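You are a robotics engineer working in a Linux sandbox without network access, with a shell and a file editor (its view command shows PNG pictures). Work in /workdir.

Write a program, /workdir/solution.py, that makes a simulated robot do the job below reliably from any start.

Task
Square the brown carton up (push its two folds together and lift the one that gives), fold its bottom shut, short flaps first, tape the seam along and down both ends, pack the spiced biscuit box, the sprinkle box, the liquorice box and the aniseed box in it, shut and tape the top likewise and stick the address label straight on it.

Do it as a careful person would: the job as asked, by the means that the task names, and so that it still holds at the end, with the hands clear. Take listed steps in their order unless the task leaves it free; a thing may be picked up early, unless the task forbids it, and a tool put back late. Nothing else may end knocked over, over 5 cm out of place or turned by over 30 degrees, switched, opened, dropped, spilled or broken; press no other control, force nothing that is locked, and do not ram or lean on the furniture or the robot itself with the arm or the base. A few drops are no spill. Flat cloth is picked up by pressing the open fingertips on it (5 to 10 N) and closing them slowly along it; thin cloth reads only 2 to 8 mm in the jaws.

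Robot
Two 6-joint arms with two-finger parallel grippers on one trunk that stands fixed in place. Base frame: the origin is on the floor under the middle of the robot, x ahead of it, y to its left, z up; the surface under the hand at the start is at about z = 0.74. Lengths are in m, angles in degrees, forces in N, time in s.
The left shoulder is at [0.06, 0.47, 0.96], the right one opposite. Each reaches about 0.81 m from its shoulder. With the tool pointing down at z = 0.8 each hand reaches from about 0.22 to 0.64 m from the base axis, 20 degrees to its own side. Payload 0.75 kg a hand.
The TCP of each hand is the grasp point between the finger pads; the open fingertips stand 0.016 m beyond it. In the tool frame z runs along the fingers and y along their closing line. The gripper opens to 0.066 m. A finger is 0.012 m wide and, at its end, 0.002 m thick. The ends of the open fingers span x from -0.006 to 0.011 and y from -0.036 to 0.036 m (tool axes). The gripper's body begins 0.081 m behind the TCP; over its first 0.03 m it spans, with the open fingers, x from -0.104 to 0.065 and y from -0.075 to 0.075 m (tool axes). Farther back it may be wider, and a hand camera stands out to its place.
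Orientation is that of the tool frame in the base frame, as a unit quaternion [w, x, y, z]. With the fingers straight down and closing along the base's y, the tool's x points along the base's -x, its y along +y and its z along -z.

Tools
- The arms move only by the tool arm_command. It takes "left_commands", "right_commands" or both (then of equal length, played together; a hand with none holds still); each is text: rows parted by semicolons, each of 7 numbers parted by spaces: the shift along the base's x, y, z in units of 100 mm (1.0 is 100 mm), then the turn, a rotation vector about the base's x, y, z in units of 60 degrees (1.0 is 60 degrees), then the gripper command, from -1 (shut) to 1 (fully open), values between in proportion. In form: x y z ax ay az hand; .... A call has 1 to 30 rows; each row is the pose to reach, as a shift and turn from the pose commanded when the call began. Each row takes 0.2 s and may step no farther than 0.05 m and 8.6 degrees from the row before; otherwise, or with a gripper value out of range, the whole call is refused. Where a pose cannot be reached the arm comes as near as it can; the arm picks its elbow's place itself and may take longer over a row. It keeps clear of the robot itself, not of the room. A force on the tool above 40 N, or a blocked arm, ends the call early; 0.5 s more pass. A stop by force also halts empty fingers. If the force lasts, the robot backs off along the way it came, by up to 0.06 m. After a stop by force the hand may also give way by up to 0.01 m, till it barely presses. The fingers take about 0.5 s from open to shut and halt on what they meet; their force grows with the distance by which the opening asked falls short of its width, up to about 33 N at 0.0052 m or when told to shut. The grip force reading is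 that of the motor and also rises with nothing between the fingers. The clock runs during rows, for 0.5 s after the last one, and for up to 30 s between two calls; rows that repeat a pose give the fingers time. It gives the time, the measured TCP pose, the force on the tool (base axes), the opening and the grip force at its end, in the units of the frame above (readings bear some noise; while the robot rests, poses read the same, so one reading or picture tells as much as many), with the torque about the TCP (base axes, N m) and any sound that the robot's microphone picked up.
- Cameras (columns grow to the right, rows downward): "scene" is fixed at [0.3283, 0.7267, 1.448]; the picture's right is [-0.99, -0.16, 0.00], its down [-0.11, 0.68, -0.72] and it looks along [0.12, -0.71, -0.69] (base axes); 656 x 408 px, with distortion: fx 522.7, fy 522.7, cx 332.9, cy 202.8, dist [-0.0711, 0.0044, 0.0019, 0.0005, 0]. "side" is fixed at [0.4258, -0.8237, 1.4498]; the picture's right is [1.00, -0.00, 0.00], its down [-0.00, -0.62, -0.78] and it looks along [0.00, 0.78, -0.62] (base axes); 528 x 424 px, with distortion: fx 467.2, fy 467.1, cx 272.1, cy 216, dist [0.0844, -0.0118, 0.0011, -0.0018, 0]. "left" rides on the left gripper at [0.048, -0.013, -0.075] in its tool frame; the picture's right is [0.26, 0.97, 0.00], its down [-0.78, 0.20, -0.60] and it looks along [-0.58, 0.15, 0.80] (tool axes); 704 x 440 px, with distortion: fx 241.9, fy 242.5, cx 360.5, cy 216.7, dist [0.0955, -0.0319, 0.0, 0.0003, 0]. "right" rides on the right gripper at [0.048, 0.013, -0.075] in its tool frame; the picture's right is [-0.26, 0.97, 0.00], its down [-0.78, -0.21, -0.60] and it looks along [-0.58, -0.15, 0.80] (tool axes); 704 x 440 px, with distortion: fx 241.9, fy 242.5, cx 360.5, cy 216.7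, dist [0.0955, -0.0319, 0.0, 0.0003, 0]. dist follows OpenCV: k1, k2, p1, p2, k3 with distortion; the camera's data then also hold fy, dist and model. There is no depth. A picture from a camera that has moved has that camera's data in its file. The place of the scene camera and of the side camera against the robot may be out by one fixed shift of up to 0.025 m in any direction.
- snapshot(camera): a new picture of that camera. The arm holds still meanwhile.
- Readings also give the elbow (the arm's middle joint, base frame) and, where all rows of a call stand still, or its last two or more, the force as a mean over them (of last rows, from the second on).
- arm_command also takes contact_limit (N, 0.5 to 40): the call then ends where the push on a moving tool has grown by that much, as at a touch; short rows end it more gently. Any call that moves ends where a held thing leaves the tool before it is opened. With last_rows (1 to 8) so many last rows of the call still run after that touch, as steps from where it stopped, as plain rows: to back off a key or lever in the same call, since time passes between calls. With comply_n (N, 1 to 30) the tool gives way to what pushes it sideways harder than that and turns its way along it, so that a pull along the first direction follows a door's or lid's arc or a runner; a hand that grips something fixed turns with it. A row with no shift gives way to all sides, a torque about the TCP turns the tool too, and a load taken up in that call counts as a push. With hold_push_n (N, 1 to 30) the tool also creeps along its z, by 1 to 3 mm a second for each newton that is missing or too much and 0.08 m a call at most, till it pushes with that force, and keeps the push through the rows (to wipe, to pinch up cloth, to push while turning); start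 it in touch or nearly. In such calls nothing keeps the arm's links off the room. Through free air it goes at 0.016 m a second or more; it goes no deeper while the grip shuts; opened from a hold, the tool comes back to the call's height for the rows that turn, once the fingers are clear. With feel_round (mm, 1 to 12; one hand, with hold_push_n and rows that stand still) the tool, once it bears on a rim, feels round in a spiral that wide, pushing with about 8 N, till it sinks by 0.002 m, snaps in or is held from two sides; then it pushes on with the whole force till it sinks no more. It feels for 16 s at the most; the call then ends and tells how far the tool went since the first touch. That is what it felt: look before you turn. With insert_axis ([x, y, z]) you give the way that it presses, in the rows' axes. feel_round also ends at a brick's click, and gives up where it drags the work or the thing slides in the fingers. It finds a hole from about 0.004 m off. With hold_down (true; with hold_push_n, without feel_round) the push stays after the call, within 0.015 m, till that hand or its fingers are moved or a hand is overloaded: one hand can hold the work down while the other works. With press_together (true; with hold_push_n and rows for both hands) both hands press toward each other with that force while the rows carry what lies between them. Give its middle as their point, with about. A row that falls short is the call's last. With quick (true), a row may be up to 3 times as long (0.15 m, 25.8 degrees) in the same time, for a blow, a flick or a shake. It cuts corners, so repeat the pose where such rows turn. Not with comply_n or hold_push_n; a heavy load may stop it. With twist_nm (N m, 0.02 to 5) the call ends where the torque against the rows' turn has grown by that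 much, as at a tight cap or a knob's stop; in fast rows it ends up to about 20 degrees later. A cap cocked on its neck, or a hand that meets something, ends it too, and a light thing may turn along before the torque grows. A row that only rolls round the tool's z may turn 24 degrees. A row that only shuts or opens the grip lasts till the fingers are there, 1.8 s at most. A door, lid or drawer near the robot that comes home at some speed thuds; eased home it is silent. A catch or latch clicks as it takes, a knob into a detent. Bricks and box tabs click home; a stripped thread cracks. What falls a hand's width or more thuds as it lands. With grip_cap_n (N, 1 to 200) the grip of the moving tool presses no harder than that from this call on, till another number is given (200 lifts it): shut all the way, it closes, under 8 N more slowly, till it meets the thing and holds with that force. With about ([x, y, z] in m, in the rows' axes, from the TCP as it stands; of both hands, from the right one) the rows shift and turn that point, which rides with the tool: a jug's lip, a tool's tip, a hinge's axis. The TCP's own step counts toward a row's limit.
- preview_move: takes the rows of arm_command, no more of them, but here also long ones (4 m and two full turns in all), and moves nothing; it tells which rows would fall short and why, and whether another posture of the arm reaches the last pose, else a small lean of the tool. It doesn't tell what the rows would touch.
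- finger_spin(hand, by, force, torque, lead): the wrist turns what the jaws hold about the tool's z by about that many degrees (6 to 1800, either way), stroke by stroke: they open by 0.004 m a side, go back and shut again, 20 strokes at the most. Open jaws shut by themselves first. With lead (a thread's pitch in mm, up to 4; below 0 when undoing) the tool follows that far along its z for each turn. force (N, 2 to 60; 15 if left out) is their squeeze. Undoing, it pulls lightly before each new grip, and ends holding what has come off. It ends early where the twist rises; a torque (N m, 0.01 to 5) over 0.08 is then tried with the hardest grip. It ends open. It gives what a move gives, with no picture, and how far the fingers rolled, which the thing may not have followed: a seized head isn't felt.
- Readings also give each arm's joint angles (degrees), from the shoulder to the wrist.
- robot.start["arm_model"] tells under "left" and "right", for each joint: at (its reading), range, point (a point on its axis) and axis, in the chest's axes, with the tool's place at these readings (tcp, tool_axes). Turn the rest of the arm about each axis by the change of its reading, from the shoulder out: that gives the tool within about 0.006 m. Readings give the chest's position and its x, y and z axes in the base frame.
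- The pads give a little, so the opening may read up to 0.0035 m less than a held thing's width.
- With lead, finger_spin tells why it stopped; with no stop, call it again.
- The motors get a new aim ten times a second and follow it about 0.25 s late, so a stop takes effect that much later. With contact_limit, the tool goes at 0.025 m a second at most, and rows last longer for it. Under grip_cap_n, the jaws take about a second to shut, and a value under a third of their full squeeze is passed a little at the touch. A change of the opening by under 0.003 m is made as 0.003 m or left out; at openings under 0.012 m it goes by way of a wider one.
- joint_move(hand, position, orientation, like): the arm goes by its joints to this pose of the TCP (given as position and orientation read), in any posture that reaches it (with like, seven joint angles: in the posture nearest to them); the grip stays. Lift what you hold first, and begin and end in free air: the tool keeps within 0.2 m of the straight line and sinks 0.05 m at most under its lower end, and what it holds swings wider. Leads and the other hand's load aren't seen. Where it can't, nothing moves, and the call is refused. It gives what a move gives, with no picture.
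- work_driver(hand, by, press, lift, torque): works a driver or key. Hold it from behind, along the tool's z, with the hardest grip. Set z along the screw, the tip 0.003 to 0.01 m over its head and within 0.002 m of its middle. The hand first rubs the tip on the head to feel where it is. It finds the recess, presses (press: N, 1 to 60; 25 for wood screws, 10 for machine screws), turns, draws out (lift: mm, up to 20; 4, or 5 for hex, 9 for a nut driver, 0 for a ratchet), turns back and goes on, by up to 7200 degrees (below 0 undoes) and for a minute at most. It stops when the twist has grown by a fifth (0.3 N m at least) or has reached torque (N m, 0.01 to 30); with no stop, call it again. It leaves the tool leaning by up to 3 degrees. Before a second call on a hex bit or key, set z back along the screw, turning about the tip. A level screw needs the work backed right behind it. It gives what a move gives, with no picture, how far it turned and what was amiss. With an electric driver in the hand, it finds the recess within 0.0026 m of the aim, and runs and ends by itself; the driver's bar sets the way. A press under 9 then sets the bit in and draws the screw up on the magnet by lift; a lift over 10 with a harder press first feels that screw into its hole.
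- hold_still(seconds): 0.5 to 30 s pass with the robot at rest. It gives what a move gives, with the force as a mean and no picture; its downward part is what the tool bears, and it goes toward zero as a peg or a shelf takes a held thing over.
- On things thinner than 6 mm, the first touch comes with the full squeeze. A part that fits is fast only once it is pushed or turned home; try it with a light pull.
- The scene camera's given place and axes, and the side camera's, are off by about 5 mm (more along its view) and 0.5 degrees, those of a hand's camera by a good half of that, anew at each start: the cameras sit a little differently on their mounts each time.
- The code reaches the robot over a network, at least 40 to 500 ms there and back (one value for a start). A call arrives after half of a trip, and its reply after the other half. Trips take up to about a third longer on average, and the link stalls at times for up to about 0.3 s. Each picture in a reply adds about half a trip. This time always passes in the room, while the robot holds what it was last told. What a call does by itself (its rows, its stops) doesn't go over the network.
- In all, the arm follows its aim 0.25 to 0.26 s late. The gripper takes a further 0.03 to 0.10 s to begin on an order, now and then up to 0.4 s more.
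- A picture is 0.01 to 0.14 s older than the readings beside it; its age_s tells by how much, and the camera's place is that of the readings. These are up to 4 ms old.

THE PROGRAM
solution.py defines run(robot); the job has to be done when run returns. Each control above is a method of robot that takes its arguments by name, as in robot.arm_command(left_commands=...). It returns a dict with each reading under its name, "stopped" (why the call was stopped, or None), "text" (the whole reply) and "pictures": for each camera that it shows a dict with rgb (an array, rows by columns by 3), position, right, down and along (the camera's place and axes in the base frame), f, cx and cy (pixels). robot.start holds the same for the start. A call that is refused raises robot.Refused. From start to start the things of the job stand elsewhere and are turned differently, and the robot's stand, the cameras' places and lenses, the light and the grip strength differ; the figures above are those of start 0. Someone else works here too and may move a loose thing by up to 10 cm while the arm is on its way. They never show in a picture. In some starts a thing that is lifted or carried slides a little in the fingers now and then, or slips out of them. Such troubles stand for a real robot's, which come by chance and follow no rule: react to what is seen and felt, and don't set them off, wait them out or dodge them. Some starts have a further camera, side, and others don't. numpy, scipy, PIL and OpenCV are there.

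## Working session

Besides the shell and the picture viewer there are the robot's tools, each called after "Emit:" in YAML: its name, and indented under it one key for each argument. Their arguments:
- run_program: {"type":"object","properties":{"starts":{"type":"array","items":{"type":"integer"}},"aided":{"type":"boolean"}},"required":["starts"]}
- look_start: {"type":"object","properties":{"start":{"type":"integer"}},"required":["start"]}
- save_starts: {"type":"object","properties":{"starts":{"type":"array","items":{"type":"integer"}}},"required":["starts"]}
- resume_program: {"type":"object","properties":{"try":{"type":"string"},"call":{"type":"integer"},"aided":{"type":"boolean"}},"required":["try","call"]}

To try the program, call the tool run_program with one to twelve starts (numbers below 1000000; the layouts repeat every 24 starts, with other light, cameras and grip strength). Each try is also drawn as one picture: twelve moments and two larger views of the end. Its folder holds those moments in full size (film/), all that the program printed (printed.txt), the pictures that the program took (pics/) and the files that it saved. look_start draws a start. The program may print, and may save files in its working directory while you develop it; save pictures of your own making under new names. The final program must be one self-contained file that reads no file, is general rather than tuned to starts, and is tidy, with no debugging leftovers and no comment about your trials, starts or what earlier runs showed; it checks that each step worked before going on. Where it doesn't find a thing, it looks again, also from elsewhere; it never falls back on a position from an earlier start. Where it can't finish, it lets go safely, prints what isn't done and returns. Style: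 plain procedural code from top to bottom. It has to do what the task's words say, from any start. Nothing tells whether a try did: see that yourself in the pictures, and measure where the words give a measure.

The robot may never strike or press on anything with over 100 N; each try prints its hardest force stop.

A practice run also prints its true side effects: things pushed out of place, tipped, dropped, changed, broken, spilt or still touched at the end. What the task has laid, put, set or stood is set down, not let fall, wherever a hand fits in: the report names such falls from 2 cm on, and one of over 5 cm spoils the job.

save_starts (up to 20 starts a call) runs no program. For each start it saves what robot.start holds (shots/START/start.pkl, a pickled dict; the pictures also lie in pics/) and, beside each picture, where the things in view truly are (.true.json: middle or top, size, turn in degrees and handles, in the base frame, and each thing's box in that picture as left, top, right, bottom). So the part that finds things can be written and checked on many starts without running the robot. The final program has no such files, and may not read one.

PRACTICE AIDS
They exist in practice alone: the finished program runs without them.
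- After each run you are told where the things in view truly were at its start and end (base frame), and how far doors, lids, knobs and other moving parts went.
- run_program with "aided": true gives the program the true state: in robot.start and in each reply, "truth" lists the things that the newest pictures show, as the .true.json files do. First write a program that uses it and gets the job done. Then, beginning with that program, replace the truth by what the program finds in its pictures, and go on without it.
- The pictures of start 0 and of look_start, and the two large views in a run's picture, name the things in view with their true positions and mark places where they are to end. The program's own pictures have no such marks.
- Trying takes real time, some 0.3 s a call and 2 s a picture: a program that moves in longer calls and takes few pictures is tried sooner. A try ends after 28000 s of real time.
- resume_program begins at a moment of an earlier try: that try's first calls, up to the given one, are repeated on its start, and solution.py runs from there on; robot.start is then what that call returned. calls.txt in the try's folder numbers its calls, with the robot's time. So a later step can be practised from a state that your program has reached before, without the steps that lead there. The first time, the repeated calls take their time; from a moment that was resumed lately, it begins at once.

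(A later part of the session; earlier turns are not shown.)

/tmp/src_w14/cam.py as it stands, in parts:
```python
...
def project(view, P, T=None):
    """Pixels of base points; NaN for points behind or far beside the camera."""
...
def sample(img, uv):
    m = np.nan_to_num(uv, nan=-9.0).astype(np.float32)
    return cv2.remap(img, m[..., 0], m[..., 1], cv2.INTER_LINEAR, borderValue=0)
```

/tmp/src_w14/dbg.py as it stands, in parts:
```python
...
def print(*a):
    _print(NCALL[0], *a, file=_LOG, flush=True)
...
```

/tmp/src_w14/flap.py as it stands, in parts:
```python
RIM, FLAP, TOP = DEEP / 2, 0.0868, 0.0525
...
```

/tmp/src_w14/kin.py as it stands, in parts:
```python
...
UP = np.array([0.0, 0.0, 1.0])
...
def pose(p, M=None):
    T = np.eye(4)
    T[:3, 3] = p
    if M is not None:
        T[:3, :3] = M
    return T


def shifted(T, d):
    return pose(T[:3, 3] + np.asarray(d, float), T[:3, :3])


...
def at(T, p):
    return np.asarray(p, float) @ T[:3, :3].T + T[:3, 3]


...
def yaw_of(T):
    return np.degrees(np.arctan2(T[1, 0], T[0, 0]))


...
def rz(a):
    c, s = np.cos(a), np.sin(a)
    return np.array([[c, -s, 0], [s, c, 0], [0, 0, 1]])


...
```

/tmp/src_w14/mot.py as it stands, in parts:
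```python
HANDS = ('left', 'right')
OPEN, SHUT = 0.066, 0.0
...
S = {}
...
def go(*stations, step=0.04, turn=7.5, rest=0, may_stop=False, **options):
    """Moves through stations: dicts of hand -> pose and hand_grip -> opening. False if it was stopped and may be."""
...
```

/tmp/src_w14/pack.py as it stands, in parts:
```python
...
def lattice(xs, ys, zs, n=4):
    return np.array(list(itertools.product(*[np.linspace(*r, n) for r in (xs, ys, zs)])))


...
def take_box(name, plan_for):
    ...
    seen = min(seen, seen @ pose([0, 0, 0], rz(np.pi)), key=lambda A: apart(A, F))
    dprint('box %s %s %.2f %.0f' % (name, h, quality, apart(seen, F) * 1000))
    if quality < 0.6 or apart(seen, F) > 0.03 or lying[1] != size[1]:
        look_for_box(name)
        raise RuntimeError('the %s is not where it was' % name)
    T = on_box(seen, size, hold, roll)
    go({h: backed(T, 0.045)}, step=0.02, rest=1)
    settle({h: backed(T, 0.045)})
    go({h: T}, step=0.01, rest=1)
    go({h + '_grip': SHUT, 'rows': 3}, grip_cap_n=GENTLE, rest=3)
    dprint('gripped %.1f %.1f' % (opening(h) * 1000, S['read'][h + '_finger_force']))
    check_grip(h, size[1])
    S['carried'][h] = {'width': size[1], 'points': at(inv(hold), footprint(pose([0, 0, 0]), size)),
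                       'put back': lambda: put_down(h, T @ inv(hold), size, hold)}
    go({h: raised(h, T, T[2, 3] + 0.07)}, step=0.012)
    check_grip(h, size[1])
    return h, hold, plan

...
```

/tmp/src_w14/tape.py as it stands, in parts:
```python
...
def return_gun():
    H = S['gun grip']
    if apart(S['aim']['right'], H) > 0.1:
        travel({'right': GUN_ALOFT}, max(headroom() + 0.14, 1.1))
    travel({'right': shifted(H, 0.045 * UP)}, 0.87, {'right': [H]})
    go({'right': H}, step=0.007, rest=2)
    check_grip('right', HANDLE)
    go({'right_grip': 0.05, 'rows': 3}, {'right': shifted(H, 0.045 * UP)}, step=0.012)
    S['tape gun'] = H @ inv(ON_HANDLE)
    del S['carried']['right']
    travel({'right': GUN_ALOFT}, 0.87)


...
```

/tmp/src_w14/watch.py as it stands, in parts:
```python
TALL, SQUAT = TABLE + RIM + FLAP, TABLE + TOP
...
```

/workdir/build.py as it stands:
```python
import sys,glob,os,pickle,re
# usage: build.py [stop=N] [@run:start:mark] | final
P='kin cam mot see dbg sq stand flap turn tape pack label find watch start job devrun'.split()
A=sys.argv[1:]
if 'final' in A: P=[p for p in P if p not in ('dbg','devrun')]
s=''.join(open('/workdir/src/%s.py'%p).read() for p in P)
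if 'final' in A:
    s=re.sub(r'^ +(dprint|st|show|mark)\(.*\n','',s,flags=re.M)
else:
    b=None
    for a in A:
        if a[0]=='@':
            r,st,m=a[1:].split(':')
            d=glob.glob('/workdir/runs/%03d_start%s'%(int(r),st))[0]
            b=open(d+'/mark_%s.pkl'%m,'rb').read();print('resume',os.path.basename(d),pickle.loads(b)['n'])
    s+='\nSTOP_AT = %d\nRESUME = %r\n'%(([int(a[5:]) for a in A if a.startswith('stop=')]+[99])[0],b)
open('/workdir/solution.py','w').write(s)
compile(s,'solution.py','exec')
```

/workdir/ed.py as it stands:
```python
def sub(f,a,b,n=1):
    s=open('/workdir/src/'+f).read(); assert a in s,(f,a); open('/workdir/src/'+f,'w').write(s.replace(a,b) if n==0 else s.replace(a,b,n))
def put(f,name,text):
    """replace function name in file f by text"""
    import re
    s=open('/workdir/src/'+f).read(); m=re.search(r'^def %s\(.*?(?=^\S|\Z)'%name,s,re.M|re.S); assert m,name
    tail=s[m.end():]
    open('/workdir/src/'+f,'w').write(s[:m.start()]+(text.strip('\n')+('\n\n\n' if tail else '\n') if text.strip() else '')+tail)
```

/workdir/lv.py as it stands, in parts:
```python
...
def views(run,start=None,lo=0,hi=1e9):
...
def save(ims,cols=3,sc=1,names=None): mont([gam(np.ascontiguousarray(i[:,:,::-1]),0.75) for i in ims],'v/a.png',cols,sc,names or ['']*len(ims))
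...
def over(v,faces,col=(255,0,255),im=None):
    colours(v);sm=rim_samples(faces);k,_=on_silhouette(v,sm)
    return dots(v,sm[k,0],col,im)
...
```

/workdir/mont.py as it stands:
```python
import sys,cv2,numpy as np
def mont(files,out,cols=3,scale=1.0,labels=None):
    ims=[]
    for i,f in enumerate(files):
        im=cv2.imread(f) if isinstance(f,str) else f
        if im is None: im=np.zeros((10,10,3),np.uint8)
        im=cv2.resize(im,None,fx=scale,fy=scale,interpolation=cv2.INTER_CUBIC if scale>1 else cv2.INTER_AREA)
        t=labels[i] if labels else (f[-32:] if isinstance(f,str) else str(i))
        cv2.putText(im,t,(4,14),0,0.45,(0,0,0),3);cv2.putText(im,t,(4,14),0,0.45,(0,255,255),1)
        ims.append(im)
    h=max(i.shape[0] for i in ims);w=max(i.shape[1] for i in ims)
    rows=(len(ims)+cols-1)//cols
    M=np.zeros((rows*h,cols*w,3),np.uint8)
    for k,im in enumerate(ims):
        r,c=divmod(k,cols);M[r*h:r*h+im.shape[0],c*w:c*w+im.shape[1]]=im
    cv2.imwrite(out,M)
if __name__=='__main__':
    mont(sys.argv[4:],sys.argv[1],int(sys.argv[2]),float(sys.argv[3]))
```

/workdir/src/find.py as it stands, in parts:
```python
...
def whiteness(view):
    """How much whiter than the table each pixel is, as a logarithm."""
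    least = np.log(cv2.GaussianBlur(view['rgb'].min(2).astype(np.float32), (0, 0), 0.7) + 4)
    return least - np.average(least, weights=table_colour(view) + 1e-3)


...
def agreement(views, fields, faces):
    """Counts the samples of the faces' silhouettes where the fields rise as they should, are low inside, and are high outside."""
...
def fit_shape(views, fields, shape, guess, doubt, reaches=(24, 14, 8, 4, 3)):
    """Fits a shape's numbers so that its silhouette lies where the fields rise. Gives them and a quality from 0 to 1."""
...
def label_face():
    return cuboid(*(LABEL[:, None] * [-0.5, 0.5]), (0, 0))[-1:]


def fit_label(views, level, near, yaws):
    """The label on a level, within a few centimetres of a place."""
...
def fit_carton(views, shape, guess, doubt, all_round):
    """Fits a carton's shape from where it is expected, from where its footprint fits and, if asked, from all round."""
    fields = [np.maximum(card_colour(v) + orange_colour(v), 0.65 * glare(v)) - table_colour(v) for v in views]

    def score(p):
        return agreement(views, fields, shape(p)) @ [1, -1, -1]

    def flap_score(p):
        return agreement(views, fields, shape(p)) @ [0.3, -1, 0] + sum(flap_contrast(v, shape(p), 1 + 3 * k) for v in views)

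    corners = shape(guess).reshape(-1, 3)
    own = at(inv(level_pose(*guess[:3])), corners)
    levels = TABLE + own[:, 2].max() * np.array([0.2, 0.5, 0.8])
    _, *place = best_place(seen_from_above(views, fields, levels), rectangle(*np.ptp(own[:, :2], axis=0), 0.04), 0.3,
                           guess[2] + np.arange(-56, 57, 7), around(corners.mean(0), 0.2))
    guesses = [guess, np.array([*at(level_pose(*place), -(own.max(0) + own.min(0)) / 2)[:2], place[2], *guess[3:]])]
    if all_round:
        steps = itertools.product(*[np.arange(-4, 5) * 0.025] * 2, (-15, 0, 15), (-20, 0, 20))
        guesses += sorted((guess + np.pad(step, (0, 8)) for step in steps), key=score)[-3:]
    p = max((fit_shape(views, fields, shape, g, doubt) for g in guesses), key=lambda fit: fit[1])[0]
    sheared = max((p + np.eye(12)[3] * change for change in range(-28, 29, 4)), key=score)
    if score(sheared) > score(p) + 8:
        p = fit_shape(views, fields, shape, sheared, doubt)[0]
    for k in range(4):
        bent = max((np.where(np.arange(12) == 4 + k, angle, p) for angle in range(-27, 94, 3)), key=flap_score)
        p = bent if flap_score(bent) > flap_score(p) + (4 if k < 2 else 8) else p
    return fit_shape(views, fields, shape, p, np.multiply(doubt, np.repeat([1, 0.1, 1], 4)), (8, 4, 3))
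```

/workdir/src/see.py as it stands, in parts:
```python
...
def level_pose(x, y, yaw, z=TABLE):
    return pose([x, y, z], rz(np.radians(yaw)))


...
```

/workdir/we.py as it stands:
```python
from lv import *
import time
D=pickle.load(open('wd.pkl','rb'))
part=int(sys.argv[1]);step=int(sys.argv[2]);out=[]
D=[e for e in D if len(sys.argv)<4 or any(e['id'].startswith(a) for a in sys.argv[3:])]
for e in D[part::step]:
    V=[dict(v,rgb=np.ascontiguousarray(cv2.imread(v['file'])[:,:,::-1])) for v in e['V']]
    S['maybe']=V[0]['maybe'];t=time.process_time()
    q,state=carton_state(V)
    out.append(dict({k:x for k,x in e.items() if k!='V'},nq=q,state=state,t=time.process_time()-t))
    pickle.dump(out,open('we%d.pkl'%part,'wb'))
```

```bash
cd /workdir && cat src/sq.py src/label.py
```

```text
CORNER = {'left': np.array([-0.003, 0, 0.016]), 'right': np.array([0.008, 0, 0.016])}


def pusher(h, y, z, lean):
    """A hand leaning outward with a corner of its fingertips at (y, z) of the lying carton."""
    a = np.radians(lean)
    M = frame([0, MIRROR[h] * np.sin(a), -np.cos(a)], x=[0, 1, 0])
    return pose(np.array([0, y, z]) - M @ CORNER[h], M)


def on_arc(C, angle, squeeze=0.003, down=0.0):
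    """Both hands on the two folds while the short walls stand at an angle."""
    t = np.radians(angle)
    left, right = np.interp(angle, [25, 60, 100], [15, 32, 53]), np.interp(angle, [25, 55, 100, 135, 150], [20, 5, -30, -32, -22])
    face, past = np.radians(13 - right), 0.012
    y = -LONG / 2 - SHORT * np.cos(t) - 0.003 * np.sin(t) - past * np.sin(face) + squeeze
    z = 0.005 + SHORT * np.sin(t) - past * np.cos(face) - down
    up = np.interp(angle, [30, 54], [0, 0.005])
    return {'left': C @ pusher('left', LONG / 2 + CARD * np.sin(t) - up * np.cos(t) - squeeze, 0.011 * np.sin(np.radians(left)) + up, left),
            'right': C @ pusher('right', y, z, right)}


def push_folds(C, height):
    """Pushes the folds together and lifts the upper one. True once the carton has opened."""
    across = C[:3, 1]
    start = {'left': C @ pusher('left', LONG / 2 + 0.008, 0.006, 15), 'right': C @ pusher('right', -LONG / 2 - SHORT - 0.012, height, 20)}
    travel({h: shifted(T, 0.1 * UP) for h, T in start.items()}, 0.88)
    settle({h: shifted(T, 0.1 * UP) for h, T in start.items()}, 0.006)
    go({h: shifted(T, 0.02 * UP) for h, T in start.items()})
    check_carton()
    go(dict(start, left_grip=0.05, right_grip=0.05, step=0.006), rest=1)
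    settle(start, 0.001, 3)
    lift, drag, flat, before = 0.0, [], None, None
    for _ in range(60):
        tips = {h: at(inv(C), at(tool(h), CORNER[h])) for h in HANDS}
        span, push = np.linalg.norm((tips['left'] - tips['right'])[1:]), -force('right') @ across
        if span > LONG + SHORT + 0.004:
            drag = drag[-1:] + [np.clip(push, 0, 8)]
        push -= np.mean(drag or [3])
        if span < LONG + SHORT - 0.008 and lift < 0.04:
            return False
        if flat is None and push > 4 and span < LONG + SHORT + 0.004 and before - span < 0.0007:
            flat = span
        before = span
        if flat and lift > 0.05 and span < flat - 0.005:
            return True
        if flat and (push > 8 or lift < 0.02) and lift < 0.07:
            lift += 0.005 if lift < 0.02 else 0.008
        station = steer({'left': C @ pusher('left', 0, 0, 15), 'right': C @ pusher('right', 0, height + lift, 20)},
                        free=across, limit=0.008 if flat else 0.002)
        station['left'][2, 3] = S['aim']['left'][2, 3] + np.clip((force('left')[2] - 7) / 2500, -0.0015, 0.0015)
        station['left'][:3, 3] -= across * np.clip(tips['left'][1] - LONG / 2, 0, 0.003) * (force('left') @ across < 22)
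        station['right'][:3, 3] += across * np.clip(((13 if lift < 0.07 else 19) - push) / 2000, -0.001, 0.002 + lift / 30)
        if not go(station, rest=1, may_stop=True):
            return False
        show('%.0f %.1f %.0f' % (lift * 1000, span * 1000, push), 1)
    return False


def drag(C, goal):
    """Slides the flat carton to a goal under the fingertips of both hands."""
    def pressing(F, heights):
        return {h: F @ pose([-0.02, y, z] - leaning(h, lean[h]) @ [0.008, 0, 0.016], leaning(h, lean[h]))
                for h, y, z in zip(HANDS, (0.06, -0.19), heights)}

    lean = {'left': np.interp(C[1, 3], [-0.1, 0], [45, 25]), 'right': np.interp(C[1, 3], [0.05, 0.14], [15, 25])}
    way, heights = [between(C, goal, s) for s in np.linspace(0, 1, 2 + int(apart(C, goal) / 0.035))], np.array([0.002, 0.004])
    travel(pressing(C, (0.04, 0.04)), 0.86, {h: [pressing(F, heights)[h] for F in way] for h in HANDS}, left_grip=0.05, right_grip=0.05)
    check_carton()
    expect(goal, 2, STRAIGHT, STRAIGHT)
    go(pressing(C, heights), step=0.007, rest=1)
    for F in [C] + way:
        heights -= np.clip([(15 - force(h)[2]) / 4000 for h in HANDS], -0.003, 0.003)
        go(pressing(F, heights), step=0.012, turn=3, rest=1)
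    dprint('dragged %s' % mm(heights))
    go({h: tool(h) for h in HANDS}, pressing(goal, (0.04, 0.04)), step=0.015)


def open_out(C, angle):
    """With both hands on the folds, raises the walls from an angle and bends them well past square so that they stay."""
    D, half = station('open'), max(angle, 55)
    expect(D, 85, STRAIGHT, STRAIGHT)
    go(*[on_arc(C, a, 0.008 if a == angle else 0.005) for a in np.arange(angle, half + 1, 8)], step=0.006)
    dprint('half')
    go(*[on_arc(between(C, D, s), half, 0.005) for s in np.linspace(0, 1, 5)], step=0.012, turn=3)
    go(*[on_arc(D, a) for a in np.arange(half + 5, 101, 8)], step=0.008)
    go({'right': on_arc(D, 103, 0.003, 0.005)['right']}, step=0.008, rest=2)
    dprint('103')
    left = S['aim']['left']
    go({'left': shifted(left, [0, 0.03, 0.005]), 'step': 0.005}, {'left': shifted(left, [0, 0.09, 0.15])}, {'left': shifted(left, [0, 0.25, 0.25])})
    go(*[{'right': on_arc(D, a, 0, 0.003)['right']} for a in (112, 120, 126, 132, 137, 142)], step=0.008, rest=2)
    dprint('142')
    go(*[{'right': on_arc(D, a, 0, 0.003)['right']} for a in range(135, 78, -8)], step=0.012)
    go({'right': shifted(S['aim']['right'], [0, -0.04, 0.06])})


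def square_up():
    C, angle, _ = watch()
    if angle > 70:
        return True
    if angle > 15:
        travel({h: backed(T, 0.03) for h, T in on_arc(C, angle, -0.025).items()}, headroom(), left_grip=0.05, right_grip=0.05)
        go(on_arc(C, angle, -0.025), on_arc(C, angle, 0), step=0.008)
        open_out(C, angle)
    elif apart(C, station('flat')) > 0.03:
        drag(C, station('flat'))
    elif push_folds(C, 0.008):
        open_out(C, 30)
    else:
        raise RuntimeError('the carton did not open')
    return False


LABEL, LABEL_LEVEL, NIP, SLANT = np.array([0.114, 0.076]), 0.815, 0.013, 35


def on_label(L, along, up):
    """The right hand pointing along the label L, its fingertips one over the other at a place from the label's free end."""
    M = ry(np.radians(SLANT)) @ frame([1, 0, 0], x=[0, 1, 0])
    return L @ pose([along - LABEL[0] / 2, 0, up] - M @ [0.0025, 0, 0.016], M)


def dabbing(h, L, along, across, up):
    """A hand's shut fingertips at a place on the label L."""
    M = rz(-np.pi / 2) @ leaning(h, 35 if h == 'left' else 10)
    return L @ pose([along, across, up] - M @ [0.008, 0, 0.016], M)


def take_label():
    """Looks at the label, nips its free end and draws it off the feeder."""
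    for _ in range(3):
        before = S['label']
        travel({'right': sighting('right', at(before, [-0.1, 0, 0.16]), before[:3, 3], 20)}, 0.92, right_grip=OPEN)
        L, quality = fit_label([look('right')], LABEL_LEVEL, before[:3, 3], yaw_of(before) + np.arange(-12, 13, 4))
        dprint('label %.2f' % quality)
        S['label'] = L if quality > 0.55 else search('label', find_label, before[:3, 3])[0]
        if apart(S['label'], before) < 0.025:
            break
    L = S['label']
    start, T = on_label(L, NIP - 0.035, 0.004), on_label(L, NIP, 0)
    travel({'right': shifted(start, 0.05 * UP)}, 0.87, {'right': [start, T]}, right_grip=0.026)
    for goal in (start, T):
        go({'right': goal}, step=0.01, rest=1)
        settle({'right': goal})
    go({'right': on_label(L, 0.0175, 0.0143), 'right_grip': SHUT, 'rows': 2}, rest=3)
    S['carried']['right'] = {'points': np.array([[0, 0, 0.1]])}
    go({'right': on_label(L, -0.0145, 0.075)}, step=0.015, rest=1)


def label_in_hand():
    """Whether the right hand's camera sees white paper before the shut fingertips."""
    view = look('right')
    view['T'] = inv(view['tool']) @ view['read'] @ small_pose(S['mount']['right'])
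    paper = sample(grey_colour(view) * (whiteness(view) > 0.4), project(view, lattice((-0.02, 0.02), (-0.005, 0.005), (0.026, 0.036), 9).reshape(9, 81, 3)))
    dprint('paper %.2f' % paper.max(1).mean())
    return paper.max(1).mean() > 0.25


def label_lies_on(G):
    """Whether the last look at the carton showed the label, straight, near the place G."""
    L, quality = fit_label(S['views'], G[2, 3], G[:3, 3], yaw_of(G) + np.arange(-12, 13, 4))
    dprint('lies %.2f %s %.1f' % (quality, mm(at(inv(G), L[:3, 3])[:2]), yaw_of(inv(G) @ L)))
    return quality > 0.6 and abs(yaw_of(inv(G) @ L)) < 8


def stick_label():
    """Lays the label down, far end first, on the near half of the top and dabs it on all over."""
    G = watch()[0] @ pose([-0.042, 0, TOP], rz(np.pi / 2))
    if 'right' not in S['carried']:
        if S.get('labelled') and label_lies_on(G):
            return True
        if not bring_to('label', 0.03):
            return False
        take_label()
    travel({'right': on_label(G, 0.0405, 0.1)}, 0.94)
    if not label_in_hand():
        del S['carried']['right']
        raise RuntimeError('the label is not in the fingers')
    check_carton()
    go({'right': on_label(G, 0.0405, 0.085)}, rest=1)
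    settle({'right': on_label(G, 0.0405, 0.085)})
    travel({'left': dabbing('left', G, 0.14, 0, 0.04)}, 0.95, {'left': [dabbing('left', G, 0.03, 0, 0)]}, left_grip=SHUT)
    go({'right': on_label(G, 0.0405, 0.069)}, step=0.005, rest=1)
    S['labelled'] = True
    del S['carried']['right']
    arc = [(np.interp(a, [8.5, 43], [0.0975, 0.1005]), np.radians(a)) for a in (38, 32, 26, 20, 14, 8.5)]
    go(*[{'right': on_label(G, LABEL[0] - r * np.cos(a), r * np.sin(a))} for r, a in arc], step=0.005, rest=1)
    go({'left': dabbing('left', G, 0.03, 0, 0.03), 'step': 0.03}, {'left': dabbing('left', G, 0.03, 0, 0.004)}, step=0.008, rest=1)
    press_down('left', dabbing('left', G, 0.03, 0, -0.01), 8)
    go({'right_grip': 0.012, 'rows': 3}, {'right': on_label(G, -0.0185, 0.0203)}, step=0.006, rest=1)
    go({'right': on_label(G, -0.025, 0.06), 'left': dabbing('left', G, 0.03, 0, 0.03)}, step=0.02)
    travel({'left': REST['left'], 'right': dabbing('right', G, 0.042, 0.02, 0.03)}, 0.92, right_grip=SHUT)
    for along, across in itertools.product((0.042, 0, -0.042), (0.02, -0.02)):
        go(*[{'right': dabbing('right', G, along, across, up), 'rows': 2} for up in (0.015, -0.012, -0.012, 0.015)], step=0.014)
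    return False
```

```bash
cd /workdir && sed -n '84,175p' runs/124_start34/log.txt | sed -e 's/ | C\[.*F\[/ F[/' | cut -c1-130; sed -n '156,162p' runs/124_start29/log.txt | cut -c1-200;  grep -n -B8 -A12 "label is not" runs/124_start41/log.txt | sed -e 's/ | C\[.*//' | cut -c1-150
```

```text
217    . 7 -112 -73 | -0 -131 -83 | 74 -140 -74 | 323 -164 F-4 M-0.45 
218    . 7 -108 -73 | 0 -130 -83 | 74 -140 -74 | 323 -164 F-4 M-0.50 
219    . 7 -104 -73 | -0 -121 -84 | 13 -142 -88 | 323 -164 F-4 M-0.50 
220    . 7 -100 -73 | 0 -120 -84 | 14 -141 -89 | 323 -164 F-4 M-0.50 
221    . 7 -96 -73 | -0 -120 -84 | 13 -140 -88 | 323 -164 F-4 M-0.64 
222    . 7 -92 -73 | -0 -117 -83 | 14 -141 -88 | 323 -164 F-4 M-0.71 
223    . 7 -88 -73 | 0 -117 -83 | 15 -140 -88 | 323 -164 F-4 M-0.81 
224    . 7 -88 -23 | -3 -114 -37 | 7 -139 -42 | 323 -164 F-8 M-0.84 rip
225    . 9 -88 8 | 1 -113 -2 | 12 -140 -8 | 323 -164 F-8 M-0.72 rip
226    . 8 -89 15 | 3 -108 9 | 13 -135 3 | 323 -164 F-4 M-0.41 
227    . 6 -90 22 | 3 -95 16 | 11 -93 17 | 323 -164 F-4 M0.01 
228    . 5 -82 22 | 1 -82 12 | 11 -81 12 | 323 -164 F-1 M0.08 
229    . 4 -82 14 | 2 -81 11 | 12 -80 10 | 323 -164 F1 M0.16 
230    . 3 -80 10 | 3 -79 11 | 12 -78 11 | 323 -164 F3 M0.33 snap, rip
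231    . 1 -41 10 | 1 -42 11 | 11 -41 10 | 323 -164 F2 M0.29 rip
234    . 1 20 10 | 1 20 11 | 9 21 11 | 323 -164 F2 M0.31 rip, rip
235    . -0 80 10 | -1 80 11 | 8 81 11 | 323 -164 F2 M0.22 rip, rip
236    . -0 80 14 | -1 81 13 | 7 82 11 | 324 -162 F-4 M0.10 
237    . 1 80 18 | -2 80 13 | 7 77 13 | 324 -162 F-2 M0.20 rip
238    . 2 82 14 | -1 80 13 | 7 79 13 | 324 -162 F-2 M-0.13 
239    . 2 84 10 | 1 82 12 | 8 80 11 | 324 -162 F-1 M-0.31 rip
240    . 2 86 6 | 1 83 10 | 7 80 12 | 324 -162 F1 M-0.45 
250    . 1 112 6 | 1 107 9 | 6 105 12 | 324 -162 F-1 M-0.39 rip
251    . 0 116 6 | -0 112 9 | 5 109 12 | 324 -162 F-0 M-0.40 
252    . 0 120 5 | -0 115 9 | 6 112 12 | 324 -162 F-0 M-0.41 
253    . 0 124 5 | -1 126 4 | 4 122 8 | 324 -162 F-2 M0.04 
254    . 1 128 1 | -1 133 -3 | 6 132 -4 | 324 -162 F-4 M0.20 
255    . 2 132 -7 | -1 135 -13 | 4 133 -12 | 324 -162 F-5 M0.21 
256    . 3 122 -7 | -1 131 -22 | 6 133 -27 | 324 -162 F-4 M0.40 
257    . 3 117 -7 | -0 130 -22 | 7 131 -27 | 325 -162 F-5 M0.44 
258    . 4 112 -7 | 1 118 -23 | 13 131 -42 | 325 -162 F-4 M0.39 
259    . 3 107 -7 | 1 116 -23 | 14 130 -42 | 325 -162 F-4 M0.52 
260    . 2 102 -7 | 0 115 -23 | 12 131 -43 | 325 -162 F-4 M0.59 rip
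261    . 2 97 -7 | 0 114 -24 | 12 131 -45 | 325 -162 F-4 M0.68 
262    . 2 97 -32 | -1 113 -43 | 12 131 -64 | 325 -162 F-2 M0.69 
263    . 3 97 -65 | -1 113 -73 | 11 130 -93 | 325 -162 F-2 M0.67 
264    . 4 101 -43 | -2 112 -60 | 10 130 -79 | 325 -162 F-7 M0.65 
265    . 5 101 -42 | -1 110 -56 | 11 131 -73 | 325 -162 F-4 M0.40 
266    . 5 101 -41 | 1 113 -52 | 15 134 -65 | 325 -162 F-2 M0.27 
267    . 5 101 -40 | 0 117 -50 | 18 141 -61 | 325 -162 F-2 M0.34 
268    . 5 141 -35 | 0 143 -41 | 12 146 -45 | 325 -162 F-6 M0.25 snap
274   STOP stopped in row 8 (right hand): the force on the tool passed its limit at 40 N (the readings are from after the
274 Trouble: a move was cut short: stopped in row 8 (right hand): the force on the tool passed its limit at 40 N (the readings are
287   watch q0.84 tall [385 -98] y48 a-1 [88 89 86 88] ERR -4 -0 y-0.1 F[-6  2 -3][-6  1 -2]
290   cover 0.87 45 25 F[ 5 -3  1][-8  0 -3]
295   watch q0.84 tall [385 -99] y48 a-1 [89 90 87 88] ERR -4 -0 y-0.5 F[-7  3 -2][6 0 2]
300   search tape gun 0.98 F[-4  2  0][4 1 1]
305   gun 0.97 1 F[-4  2 -1][2 0 1]
309   grasp 21.8 F[-3  0  0][-5 -1  4]
313   held 0.87 F[ 2 -1  2][-7 -2 -8]
317   bare [0. 0. 0. 0.] F[ 2 -1  2][-7 -2 -8]
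332    . 2 -148 -80 | -0 -150 -80 | 4 -151 -80 | 325 -165 F-5 M0.11 
333    . 3 -145 -80 | 2 -145 -80 | 8 -147 -81 | 325 -165 F-4 M0.02 
334    . 3 -125 -80 | -1 -138 -84 | 4 -140 -85 | 325 -165 F-5 M-0.49 
335    . 4 -121 -80 | 0 -138 -85 | 5 -141 -87 | 325 -165 F-5 M-0.50 
336    . 5 -117 -80 | 1 -137 -85 | 6 -141 -87 | 325 -165 F-5 M-0.54 
337    . 5 -113 -80 | 1 -136 -85 | 7 -139 -87 | 325 -165 F-5 M-0.62 
338    . 6 -109 -80 | 1 -134 -84 | 6 -142 -88 | 325 -165 F-4 M-0.72 
339    . 6 -109 -30 | -1 -131 -37 | 5 -141 -42 | 325 -165 F-8 M-0.79 rip
340    . 7 -109 2 | 1 -132 -6 | 8 -141 -11 | 325 -165 F-8 M-0.71 rip
341    . 7 -110 9 | 4 -125 7 | 10 -134 2 | 325 -165 F-5 M-0.35 
342    . 5 -111 16 | 3 -117 13 | 12 -121 10 | 325 -165 F-4 M-0.00 
343    . 4 -103 16 | 3 -103 13 | 10 -107 10 | 325 -165 F-3 M0.06 
344    . 3 -103 8 | 6 -100 12 | 13 -103 10 | 325 -165 F1 M0.23 
345    . 0 -101 4 | 5 -98 12 | 13 -101 10 | 325 -165 F2 M0.32 rip
346    . -2 -99 -0 | 4 -97 12 | 13 -99 10 | 325 -165 F4 M0.42 
347    . -4 -41 -0 | -0 -43 12 | 6 -43 11 | 325 -165 F3 M0.33 rip
350    . -3 23 -0 | 1 22 11 | 7 19 10 | 325 -165 F3 M0.40 rip, rip
351    . -4 82 -0 | -0 82 12 | 6 81 10 | 325 -165 F2 M0.38 rip, rip
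352    . -4 82 4 | -2 82 12 | 0 82 10 | 325 -165 F-2 M0.05 
353    . -3 82 8 | -5 79 12 | -5 77 12 | 325 -165 F-2 M-0.05 rip
354    . -0 84 4 | -1 81 12 | 0 79 12 | 325 -165 F0 M-0.31 rip
355    . -0 86 -0 | 1 82 10 | 3 79 11 | 325 -165 F1 M-0.56 
364    . -1 113 -0 | -1 109 10 | -0 105 11 | 325 -165 F0 M-0.52 rip
365    . -1 117 -0 | -1 112 10 | -2 110 11 | 325 -165 F1 M-0.44 
366    . -1 121 -0 | -1 115 10 | -0 112 11 | 325 -165 F1 M-0.50 
367    . -1 125 -0 | -4 128 3 | -4 126 3 | 325 -165 F-1 M0.02 
368    . 2 129 -8 | -3 134 -10 | -4 131 -8 | 325 -165 F-4 M0.21 
369    . 3 119 -8 | -1 132 -19 | -1 132 -21 | 325 -165 F-4 M0.54 
370    . 3 114 -8 | -2 131 -20 | -1 130 -21 | 325 -165 F-6 M0.69 rip
371    . 4 114 -35 | 0 131 -39 | -1 131 -42 | 325 -165 F-1 M0.72 rip
372    . 3 114 -71 | -0 131 -75 | -1 131 -78 | 325 -165 F-2 M0.72 
373    . 3 118 -49 | -2 131 -61 | -5 131 -63 | 325 -165 F-7 M0.64 
374    . 4 118 -48 | -1 130 -59 | -1 130 -60 | 325 -165 F-6 M0.44 
375    . 4 118 -47 | -2 130 -56 | -2 130 -59 | 325 -165 F-5 M0.50 
376    . 4 118 -46 | -2 133 -55 | -4 134 -58 | 325 -165 F-4 M0.47 snap
377    . 5 158 -41 | 2 159 -43 | 0 160 -44 | 325 -165 F-5 M0.28 
390   watch q0.87 tall [386 -102] y48 a-2 [89 88 88 88] ERR -3 -0 y-0.8 F[-5  3 -1][-4  0 -1]
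393   cover 1.00 45 45 F[ 5 -4  1][-8 -1 -3]
393 == 9 turn the carton over t=631
398   watch q0.85 tall [386 -102] y48 a-2 [89 88 88 88] ERR -4 -0 y-0.7 F[-7  2 -3][6 0 1]
405   bare [0. 0. 0. 0.] F[ 2 -3 -2][1 0 2]
432   STOP stopped in row 6 (left hand): the force on the tool passed its limit at 48 N (the readings are from after the 
432 Trouble: a move was cut short: stopped in row 6 (left hand): the force on the tool passed its limit at 48 N (the readings are from after the stop); the commanded pose is now the measured one
443   watch q0.92 squat [384 33] y-0 a1 [-1  1  1 -1] ERR 5 0 y-0.6 | C[475 34 792] y-90 t90 w89 L-0 R0 F1 B1 F[-6  1 -1][-6 -2 -1]
445   inside 0.05 | C[475 34 792] y-90 t90 w89 L-0 R0 F1 B1 F[ 1 -1  1][-4 -1 -1]
450   watch q0.92 squat [384 33] y-0 a1 [-1  1  0 -1] ERR 5 -0 y-0.7 | C[475 34 792] y-90 t90 w89 L-0 R0 F1 B1 F[ 6 -1  0][-5  0 -2]
455   box liquorice box left 0.90 59 | C[475 34 792] y-90 t90 w89 L-0 R0 F1 B1 F[1 0 3][-3 -1 -1]
460   search liquorice box 0.88 | C[475 34 792] y-90 t90 w89 L-0 R0 F1 B1 F[ 3 -2  2][-2  0 -1]
281-716   bare [0. 0. 0. 0.]
282-739   watch q0.86 squat [398 -63] y22 a2 [87 88 82 81] ERR -2 2 y0.3
283-739   lies 0.59 -1 4 0.5
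284-741   label 0.09
285-746   search label 0.18
286-751   search label 0.23
287-756   search label 0.24
288-761   search label 0.34
289:761 Trouble: the label is not to be seen
290-772   watch q0.88 squat [397 -63] y22 a2 [88 88 80 81] ERR -2 1 y0.3
291-772   lies 0.61 -1 3 0.5
292-772 ALL DONE
```

```bash
cd /workdir && grep -h " lies \| paper \| label 0\| cover " runs/12[14]*/log.txt runs/118*/log.txt | sed -e 's/ | .*//' | awk '{$1="";print}' | sort | awk '{printf "%s;",$0}'; cat > a.py <<'E'
from lv import *
V=views(124,41,736,739)
G=level_pose(0.398,-0.063,22,SQUAT)@ pose([-0.042, 0, TOP], rz(np.pi / 2))
L,q=fit_label(V, G[2, 3], G[:3, 3], yaw_of(G) + np.arange(-12, 13, 4));print(q)
paper = at(L, lattice((-0.04, 0.04), (-0.028, 0.028), (0, 0), 5))[None]
ims=[]
for v in V:
    f=np.clip(4 * (whiteness(v) - np.percentile(sample(whiteness(v), project(v, paper)), 75) + 0.25), -1, 1)
    print(v['camera'],agreement([v],[f],at(L,label_face())))
    ims+= [over(v,at(L,label_face())), cv2.cvtColor(np.uint8(np.clip(f*127+127,0,255)),cv2.COLOR_GRAY2RGB)]
save(ims,2,0.8)
E
python3 a.py
```

```text
 cover 0.00 0 0; cover 0.00 0 0; cover 0.00 0 0; cover 0.00 0 0; cover 0.00 0 0; cover 0.00 0 0; cover 0.00 0 0; cover 0.00 0 0; cover 0.00 0 0; cover 0.00 0 0; cover 0.00 0 0; cover 0.00 0 0; cover 0.00 0 0; cover 0.00 0 0; cover 0.00 0 0; cover 0.00 0 0; cover 0.61 45 25; cover 0.87 45 25; cover 0.91 45 45; cover 0.96 45 25; cover 1.00 35 45; cover 1.00 35 45; cover 1.00 45 45; cover 1.00 45 45; cover 1.00 45 45; cover 1.00 45 45; cover 1.00 45 45; cover 1.00 45 45; cover 1.00 45 45; cover 1.00 45 45; cover 1.00 45 45; cover 1.00 45 45; cover 1.00 45 45; cover 1.00 45 45; cover 1.00 45 45; cover 1.00 45 45; cover 1.00 45 45; cover 1.00 45 45; cover 1.00 45 45; cover 1.00 45 45;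 cover 1.00 45 45; cover 1.00 45 45; cover 1.00 45 45; cover 1.00 45 45; cover 1.00 45 45; cover 1.00 45 45; cover 1.00 45 45; cover 1.00 45 45; cover 1.00 45 45; label 0.09; label 0.76; label 0.76; label 0.76; label 0.76; label 0.77; label 0.77; label 0.77; label 0.77; label 0.77; label 0.77; label 0.78; label 0.78; label 0.78; lies 0.59 -1 4 0.5; lies 0.61 -1 3 0.5; lies 0.79 0 0 -0.5; lies 0.79 1 -1 0.5; lies 0.81 0 3 -0.2; lies 0.82 0 0 0.3; lies 0.86 -0 3 1.1; lies 0.86 5 3 -0.1; lies 0.91 3 2 -0.0; lies 0.94 -0 -4 -0.5; lies 0.94 -2 2 0.1; lies 0.94 -3 2 -0.2; lies 0.94 -3 2 0.0; lies 0.94 2 -2 -0.4; paper 0.47; paper 0.56; paper 0.56; paper 0.56; paper 0.56; paper 0.56; paper 0.56; paper 0.56; paper 0.59; paper 0.60; paper 0.64; paper 0.65; paper 0.76; search label 0.18; search label 0.23; search label 0.24; search label 0.34;0.5847953216374269
left [39.  1.  0.]
right [40.  0.  0.]
scene [ 4. 14. 23.]
side [17. 23.  0.]
```

View /workdir/v/a.png

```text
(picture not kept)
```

```bash
cd /workdir; pgrep -af we.py; cat > a.py <<'E'
from ed import *
sub('label.py',"""    L, quality = fit_label(S['views'], G[2, 3], G[:3, 3], yaw_of(G) + np.arange(-12, 13, 4))
""","""    views = [v for v in S['views'] if v['camera'] in HANDS]
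    L, quality = fit_label(views, G[2, 3], G[:3, 3], yaw_of(G) + np.arange(-12, 13, 4))
""")
sub('pack.py',"""    go({h: T}, step=0.01, rest=1)
    go({h + '_grip': SHUT""","""    go({h: T}, step=0.01, rest=1, contact_limit=20)
    go({h + '_grip': SHUT""")
sub('tape.py',"""    go({'right': H}, step=0.007, rest=2)
    check_grip""","""    go({'right': shifted(H, 0.014 * UP)}, step=0.007)
    go({'right': H}, step=0.007, rest=2, may_stop=True, contact_limit=18)
    check_grip""")
E
python3 a.py; grep -c contact_limit src/*.py | grep -v ":0"; python3 wr.py
```

```text
src/flap.py:1
src/pack.py:1
src/tape.py:1
103:0:187 fold the bot tall q0.88 [294 -36  23  10  -1   0   3   0] | old tall 0.43 [308 -71  22 -15  -3   1   0 -14] | true 295 -36 [-1. -2.  0.  2.]
103:2:149 fold the bot tall q0.91 [ 344 -100   17   -1   -2   -4    1    6] | old tall 0.91 [ 344 -100   17   -1   -2   -4    1   85] | true 343 -102 [-1. -4.  0. 88.]
118:0:182 fold the bot tall q0.88 [339 -82  18  -3  -1  -4   0 -12] | old tall 0.85 [340 -82  18  -3  -3  -4   0  85] | true 340 -84 [-2. -4.  0. 82.]
118:2:150 fold the bot tall q0.91 [342 -91  17  -2   0  -5   2   3] | old tall 0.9 [342 -91  17  -1  -1  -5   2  85] | true 341 -93 [-1. -4.  0. 88.]
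118:2:500 fold the top squat q0.91 [369  36   1   3   1  -1   1  15] | old squat 0.89 [369  36   1   3   1  -1   1  85] | true 369 36 [ 2. -1.  2. 94.]
121:0:249 fold the bot tall q0.88 [338 -85  16  -3  -3  -4   3 -12] | old tall 0.86 [338 -84  16  -3  -3  -4  25 -14] | true 340 -87 [-1. -4.  0. 81.]
121:0:693 fold the top squat q0.85 [368  38   1   2   2   0  -9  -8] | old squat 0.85 [368  38   1   2   2   0  -9  -8] | true 369 37 [ 1. -1.  2. 93.]
121:11:83 square the c lying q0.76 [365 107   9   5   3   6   3  -6] | old lying 0.74 [365 108   9   5   4  43  -4   5] | true 379 20 [nan nan nan nan]
267 time 3.7562304493220986 12.230290575999987 q 0.8913744963174842 0.8770786516853932
pose rms new/old [[1.217 2.013 0.602]
 [1.495 3.226 0.658]]
flap med [[1.028 0.874 3.066 3.103]
 [1.1   0.8   3.1   4.2  ]] [[ 0.032  0.38  -2.524 -2.295]
 [-0.3    0.1   -3.    -3.4  ]]
```

```bash
cd /workdir && while pgrep -f we.py >/dev/null; do sleep 5; done; python3 wr.py | cut -c1-170
```

```text
103:0:187 fold the bot tall q0.88 [294 -36  23  10  -1   0   3   0] | old tall 0.43 [308 -71  22 -15  -3   1   0 -14] | true 295 -36 [-1. -2.  0.  2.]
103:2:149 fold the bot tall q0.91 [ 344 -100   17   -1   -2   -4    1    6] | old tall 0.91 [ 344 -100   17   -1   -2   -4    1   85] | true 343 -102 [-1. -4.  0. 88.]
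118:0:182 fold the bot tall q0.88 [339 -82  18  -3  -1  -4   0 -12] | old tall 0.85 [340 -82  18  -3  -3  -4   0  85] | true 340 -84 [-2. -4.  0. 82.]
118:2:150 fold the bot tall q0.91 [342 -91  17  -2   0  -5   2   3] | old tall 0.9 [342 -91  17  -1  -1  -5   2  85] | true 341 -93 [-1. -4.  0. 88.]
118:2:500 fold the top squat q0.91 [369  36   1   3   1  -1   1  15] | old squat 0.89 [369  36   1   3   1  -1   1  85] | true 369 36 [ 2. -1.  2. 94.]
121:0:249 fold the bot tall q0.88 [338 -85  16  -3  -3  -4   3 -12] | old tall 0.86 [338 -84  16  -3  -3  -4  25 -14] | true 340 -87 [-1. -4.  0. 81.]
121:0:693 fold the top squat q0.85 [368  38   1   2   2   0  -9  -8] | old squat 0.85 [368  38   1   2   2   0  -9  -8] | true 369 37 [ 1. -1.  2. 93.]
121:9:655 stick the la squat q0.88 [392 -29  56   1  63  82  87  86] | old squat 0.87 [392 -29  56   1  63  82  87  86] | true 394 -29 [90. 90. 90. 93.]
121:11:83 square the c lying q0.76 [365 107   9   5   3   6   3  -6] | old lying 0.74 [365 108   9   5   4  43  -4   5] | true 379 20 [nan nan nan nan]
121:20:83 square the c lying q0.90 [ 339 -138   16    3  -15   -1    3    5] | old lying 0.89 [ 338 -139   16    3   13   -1   -8    6] | true 362 -217 [nan nan nan nan]
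124:25:164 fold the bot tall q0.76 [ 340 -102   17   -3    3    0    6    0] | old tall 0.75 [ 341 -102   17   -3   -2    0   -4   -5] | true 341 -103 [-1. -1.  0. 89.]
124:27:184 fold the bot tall q0.79 [342 -85  18  -3   2  -3   3  -6] | old tall 0.78 [342 -85  18  -2  -1  -3   1  85] | true 342 -87 [-0. -3.  0. 79.]
124:27:332 turn the car tall q0.84 [ 382 -101   48   -2   87   87   88   63] | old tall 0.8 [ 383 -101   48   -2   87   87   88   87] | true 384 -100 [90. 90. 90. 90.]
124:28:163 fold the bot tall q0.87 [341 -91  16  -3  -3   1  -3   0] | old tall 0.85 [340 -90  16  -3  -3   1  -3  85] | true 340 -91 [-2. -2.  0. 81.]
124:34:139 fold the bot tall q0.85 [342 -68  17  -2   0  -3   2 -10] | old tall 0.81 [342 -68  17  -2   0  -3   1 -10] | true 342 -71 [ 0. -3. -0. 90.]
124:39:136 fold the bot tall q0.80 [ 337 -135   31   -9    3   -6    3   15] | old tall 0.81 [ 335 -140   31  -10   -1   -6    2   -7] | true 337 -143 [-1. -6.  0. 20.]
538 time 3.5713922844851305 12.230290575999987 q 0.8867864822420433 0.8739219330855019
pose rms new/old [[1.342 1.786 0.578]
 [1.482 2.513 0.632]]
flap med [[1.265 0.798 2.914 2.919]
 [1.35  0.7   3.    4.2  ]] [[ 0.067  0.147 -2.295 -2.098]
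 [-0.4    0.    -3.    -3.3  ]]
```

```bash
cd /workdir && cat > a.py <<'E'
from ed import *
sub('find.py','''    for k in range(4):
        bent = max((np.where(np.arange(12) == 4 + k, angle, p) for angle in range(-27, 94, 3)), key=flap_score)
        p = bent if flap_score(bent) > flap_score(p) + (4 if k < 2 else 8) else p
    return fit_shape(views, fields, shape, p, np.multiply(doubt, np.repeat([1, 0.1, 1], 4)), (8, 4, 3))
''','''    for k, margin in ((2, 8), (3, 8), (0, 4), (1, 4)):
        bent = max((np.where(np.arange(12) == 4 + k, angle, p) for angle in range(-27, 94, 3)), key=lambda p: flap_score(p, k))
        p = bent if flap_score(bent, k) > flap_score(p, k) + margin else p
    return fit_shape(views, fields, shape, p, np.multiply(doubt, np.repeat([1, 0.1, 1], [4, 2, 6])), (8, 4, 3))
''')
sub('find.py','''    def flap_score(p):
        return agreement''','''    def flap_score(p, k):
        return score(p) if k > 1 else agreement''')
E
python3 a.py; export OMP_NUM_THREADS=1; (python3 we.py 0 2 124:27 124:25 124:39:5 103:2: & python3 we.py 1 2 124:27 124:25 124:39:5 103:2:; wait); python3 wr.py | cut -c1-170; python3 build.py; rm -rf /tmp/src_w15; cp -r src /tmp/src_w15
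```

```text
124:25:164 fold the bot tall q0.77 [ 340 -102   17   -3   -1    0   -3   -5] | old tall 0.75 [ 341 -102   17   -3   -2    0   -4   -5] | true 341 -103 [-1. -1.  0. 89.]
56 time 2.747876527625001 3.532483399 q 0.8846550467171769 0.8692857142857143
pose rms new/old [[1.242 1.213 0.459]
 [1.225 1.221 0.503]]
flap med [[1.497 0.899 2.78  2.6  ]
 [1.45  0.7   3.    2.65 ]] [[-0.379  0.512 -2.78  -2.253]
 [-0.8    0.2   -3.    -2.35 ]]
```

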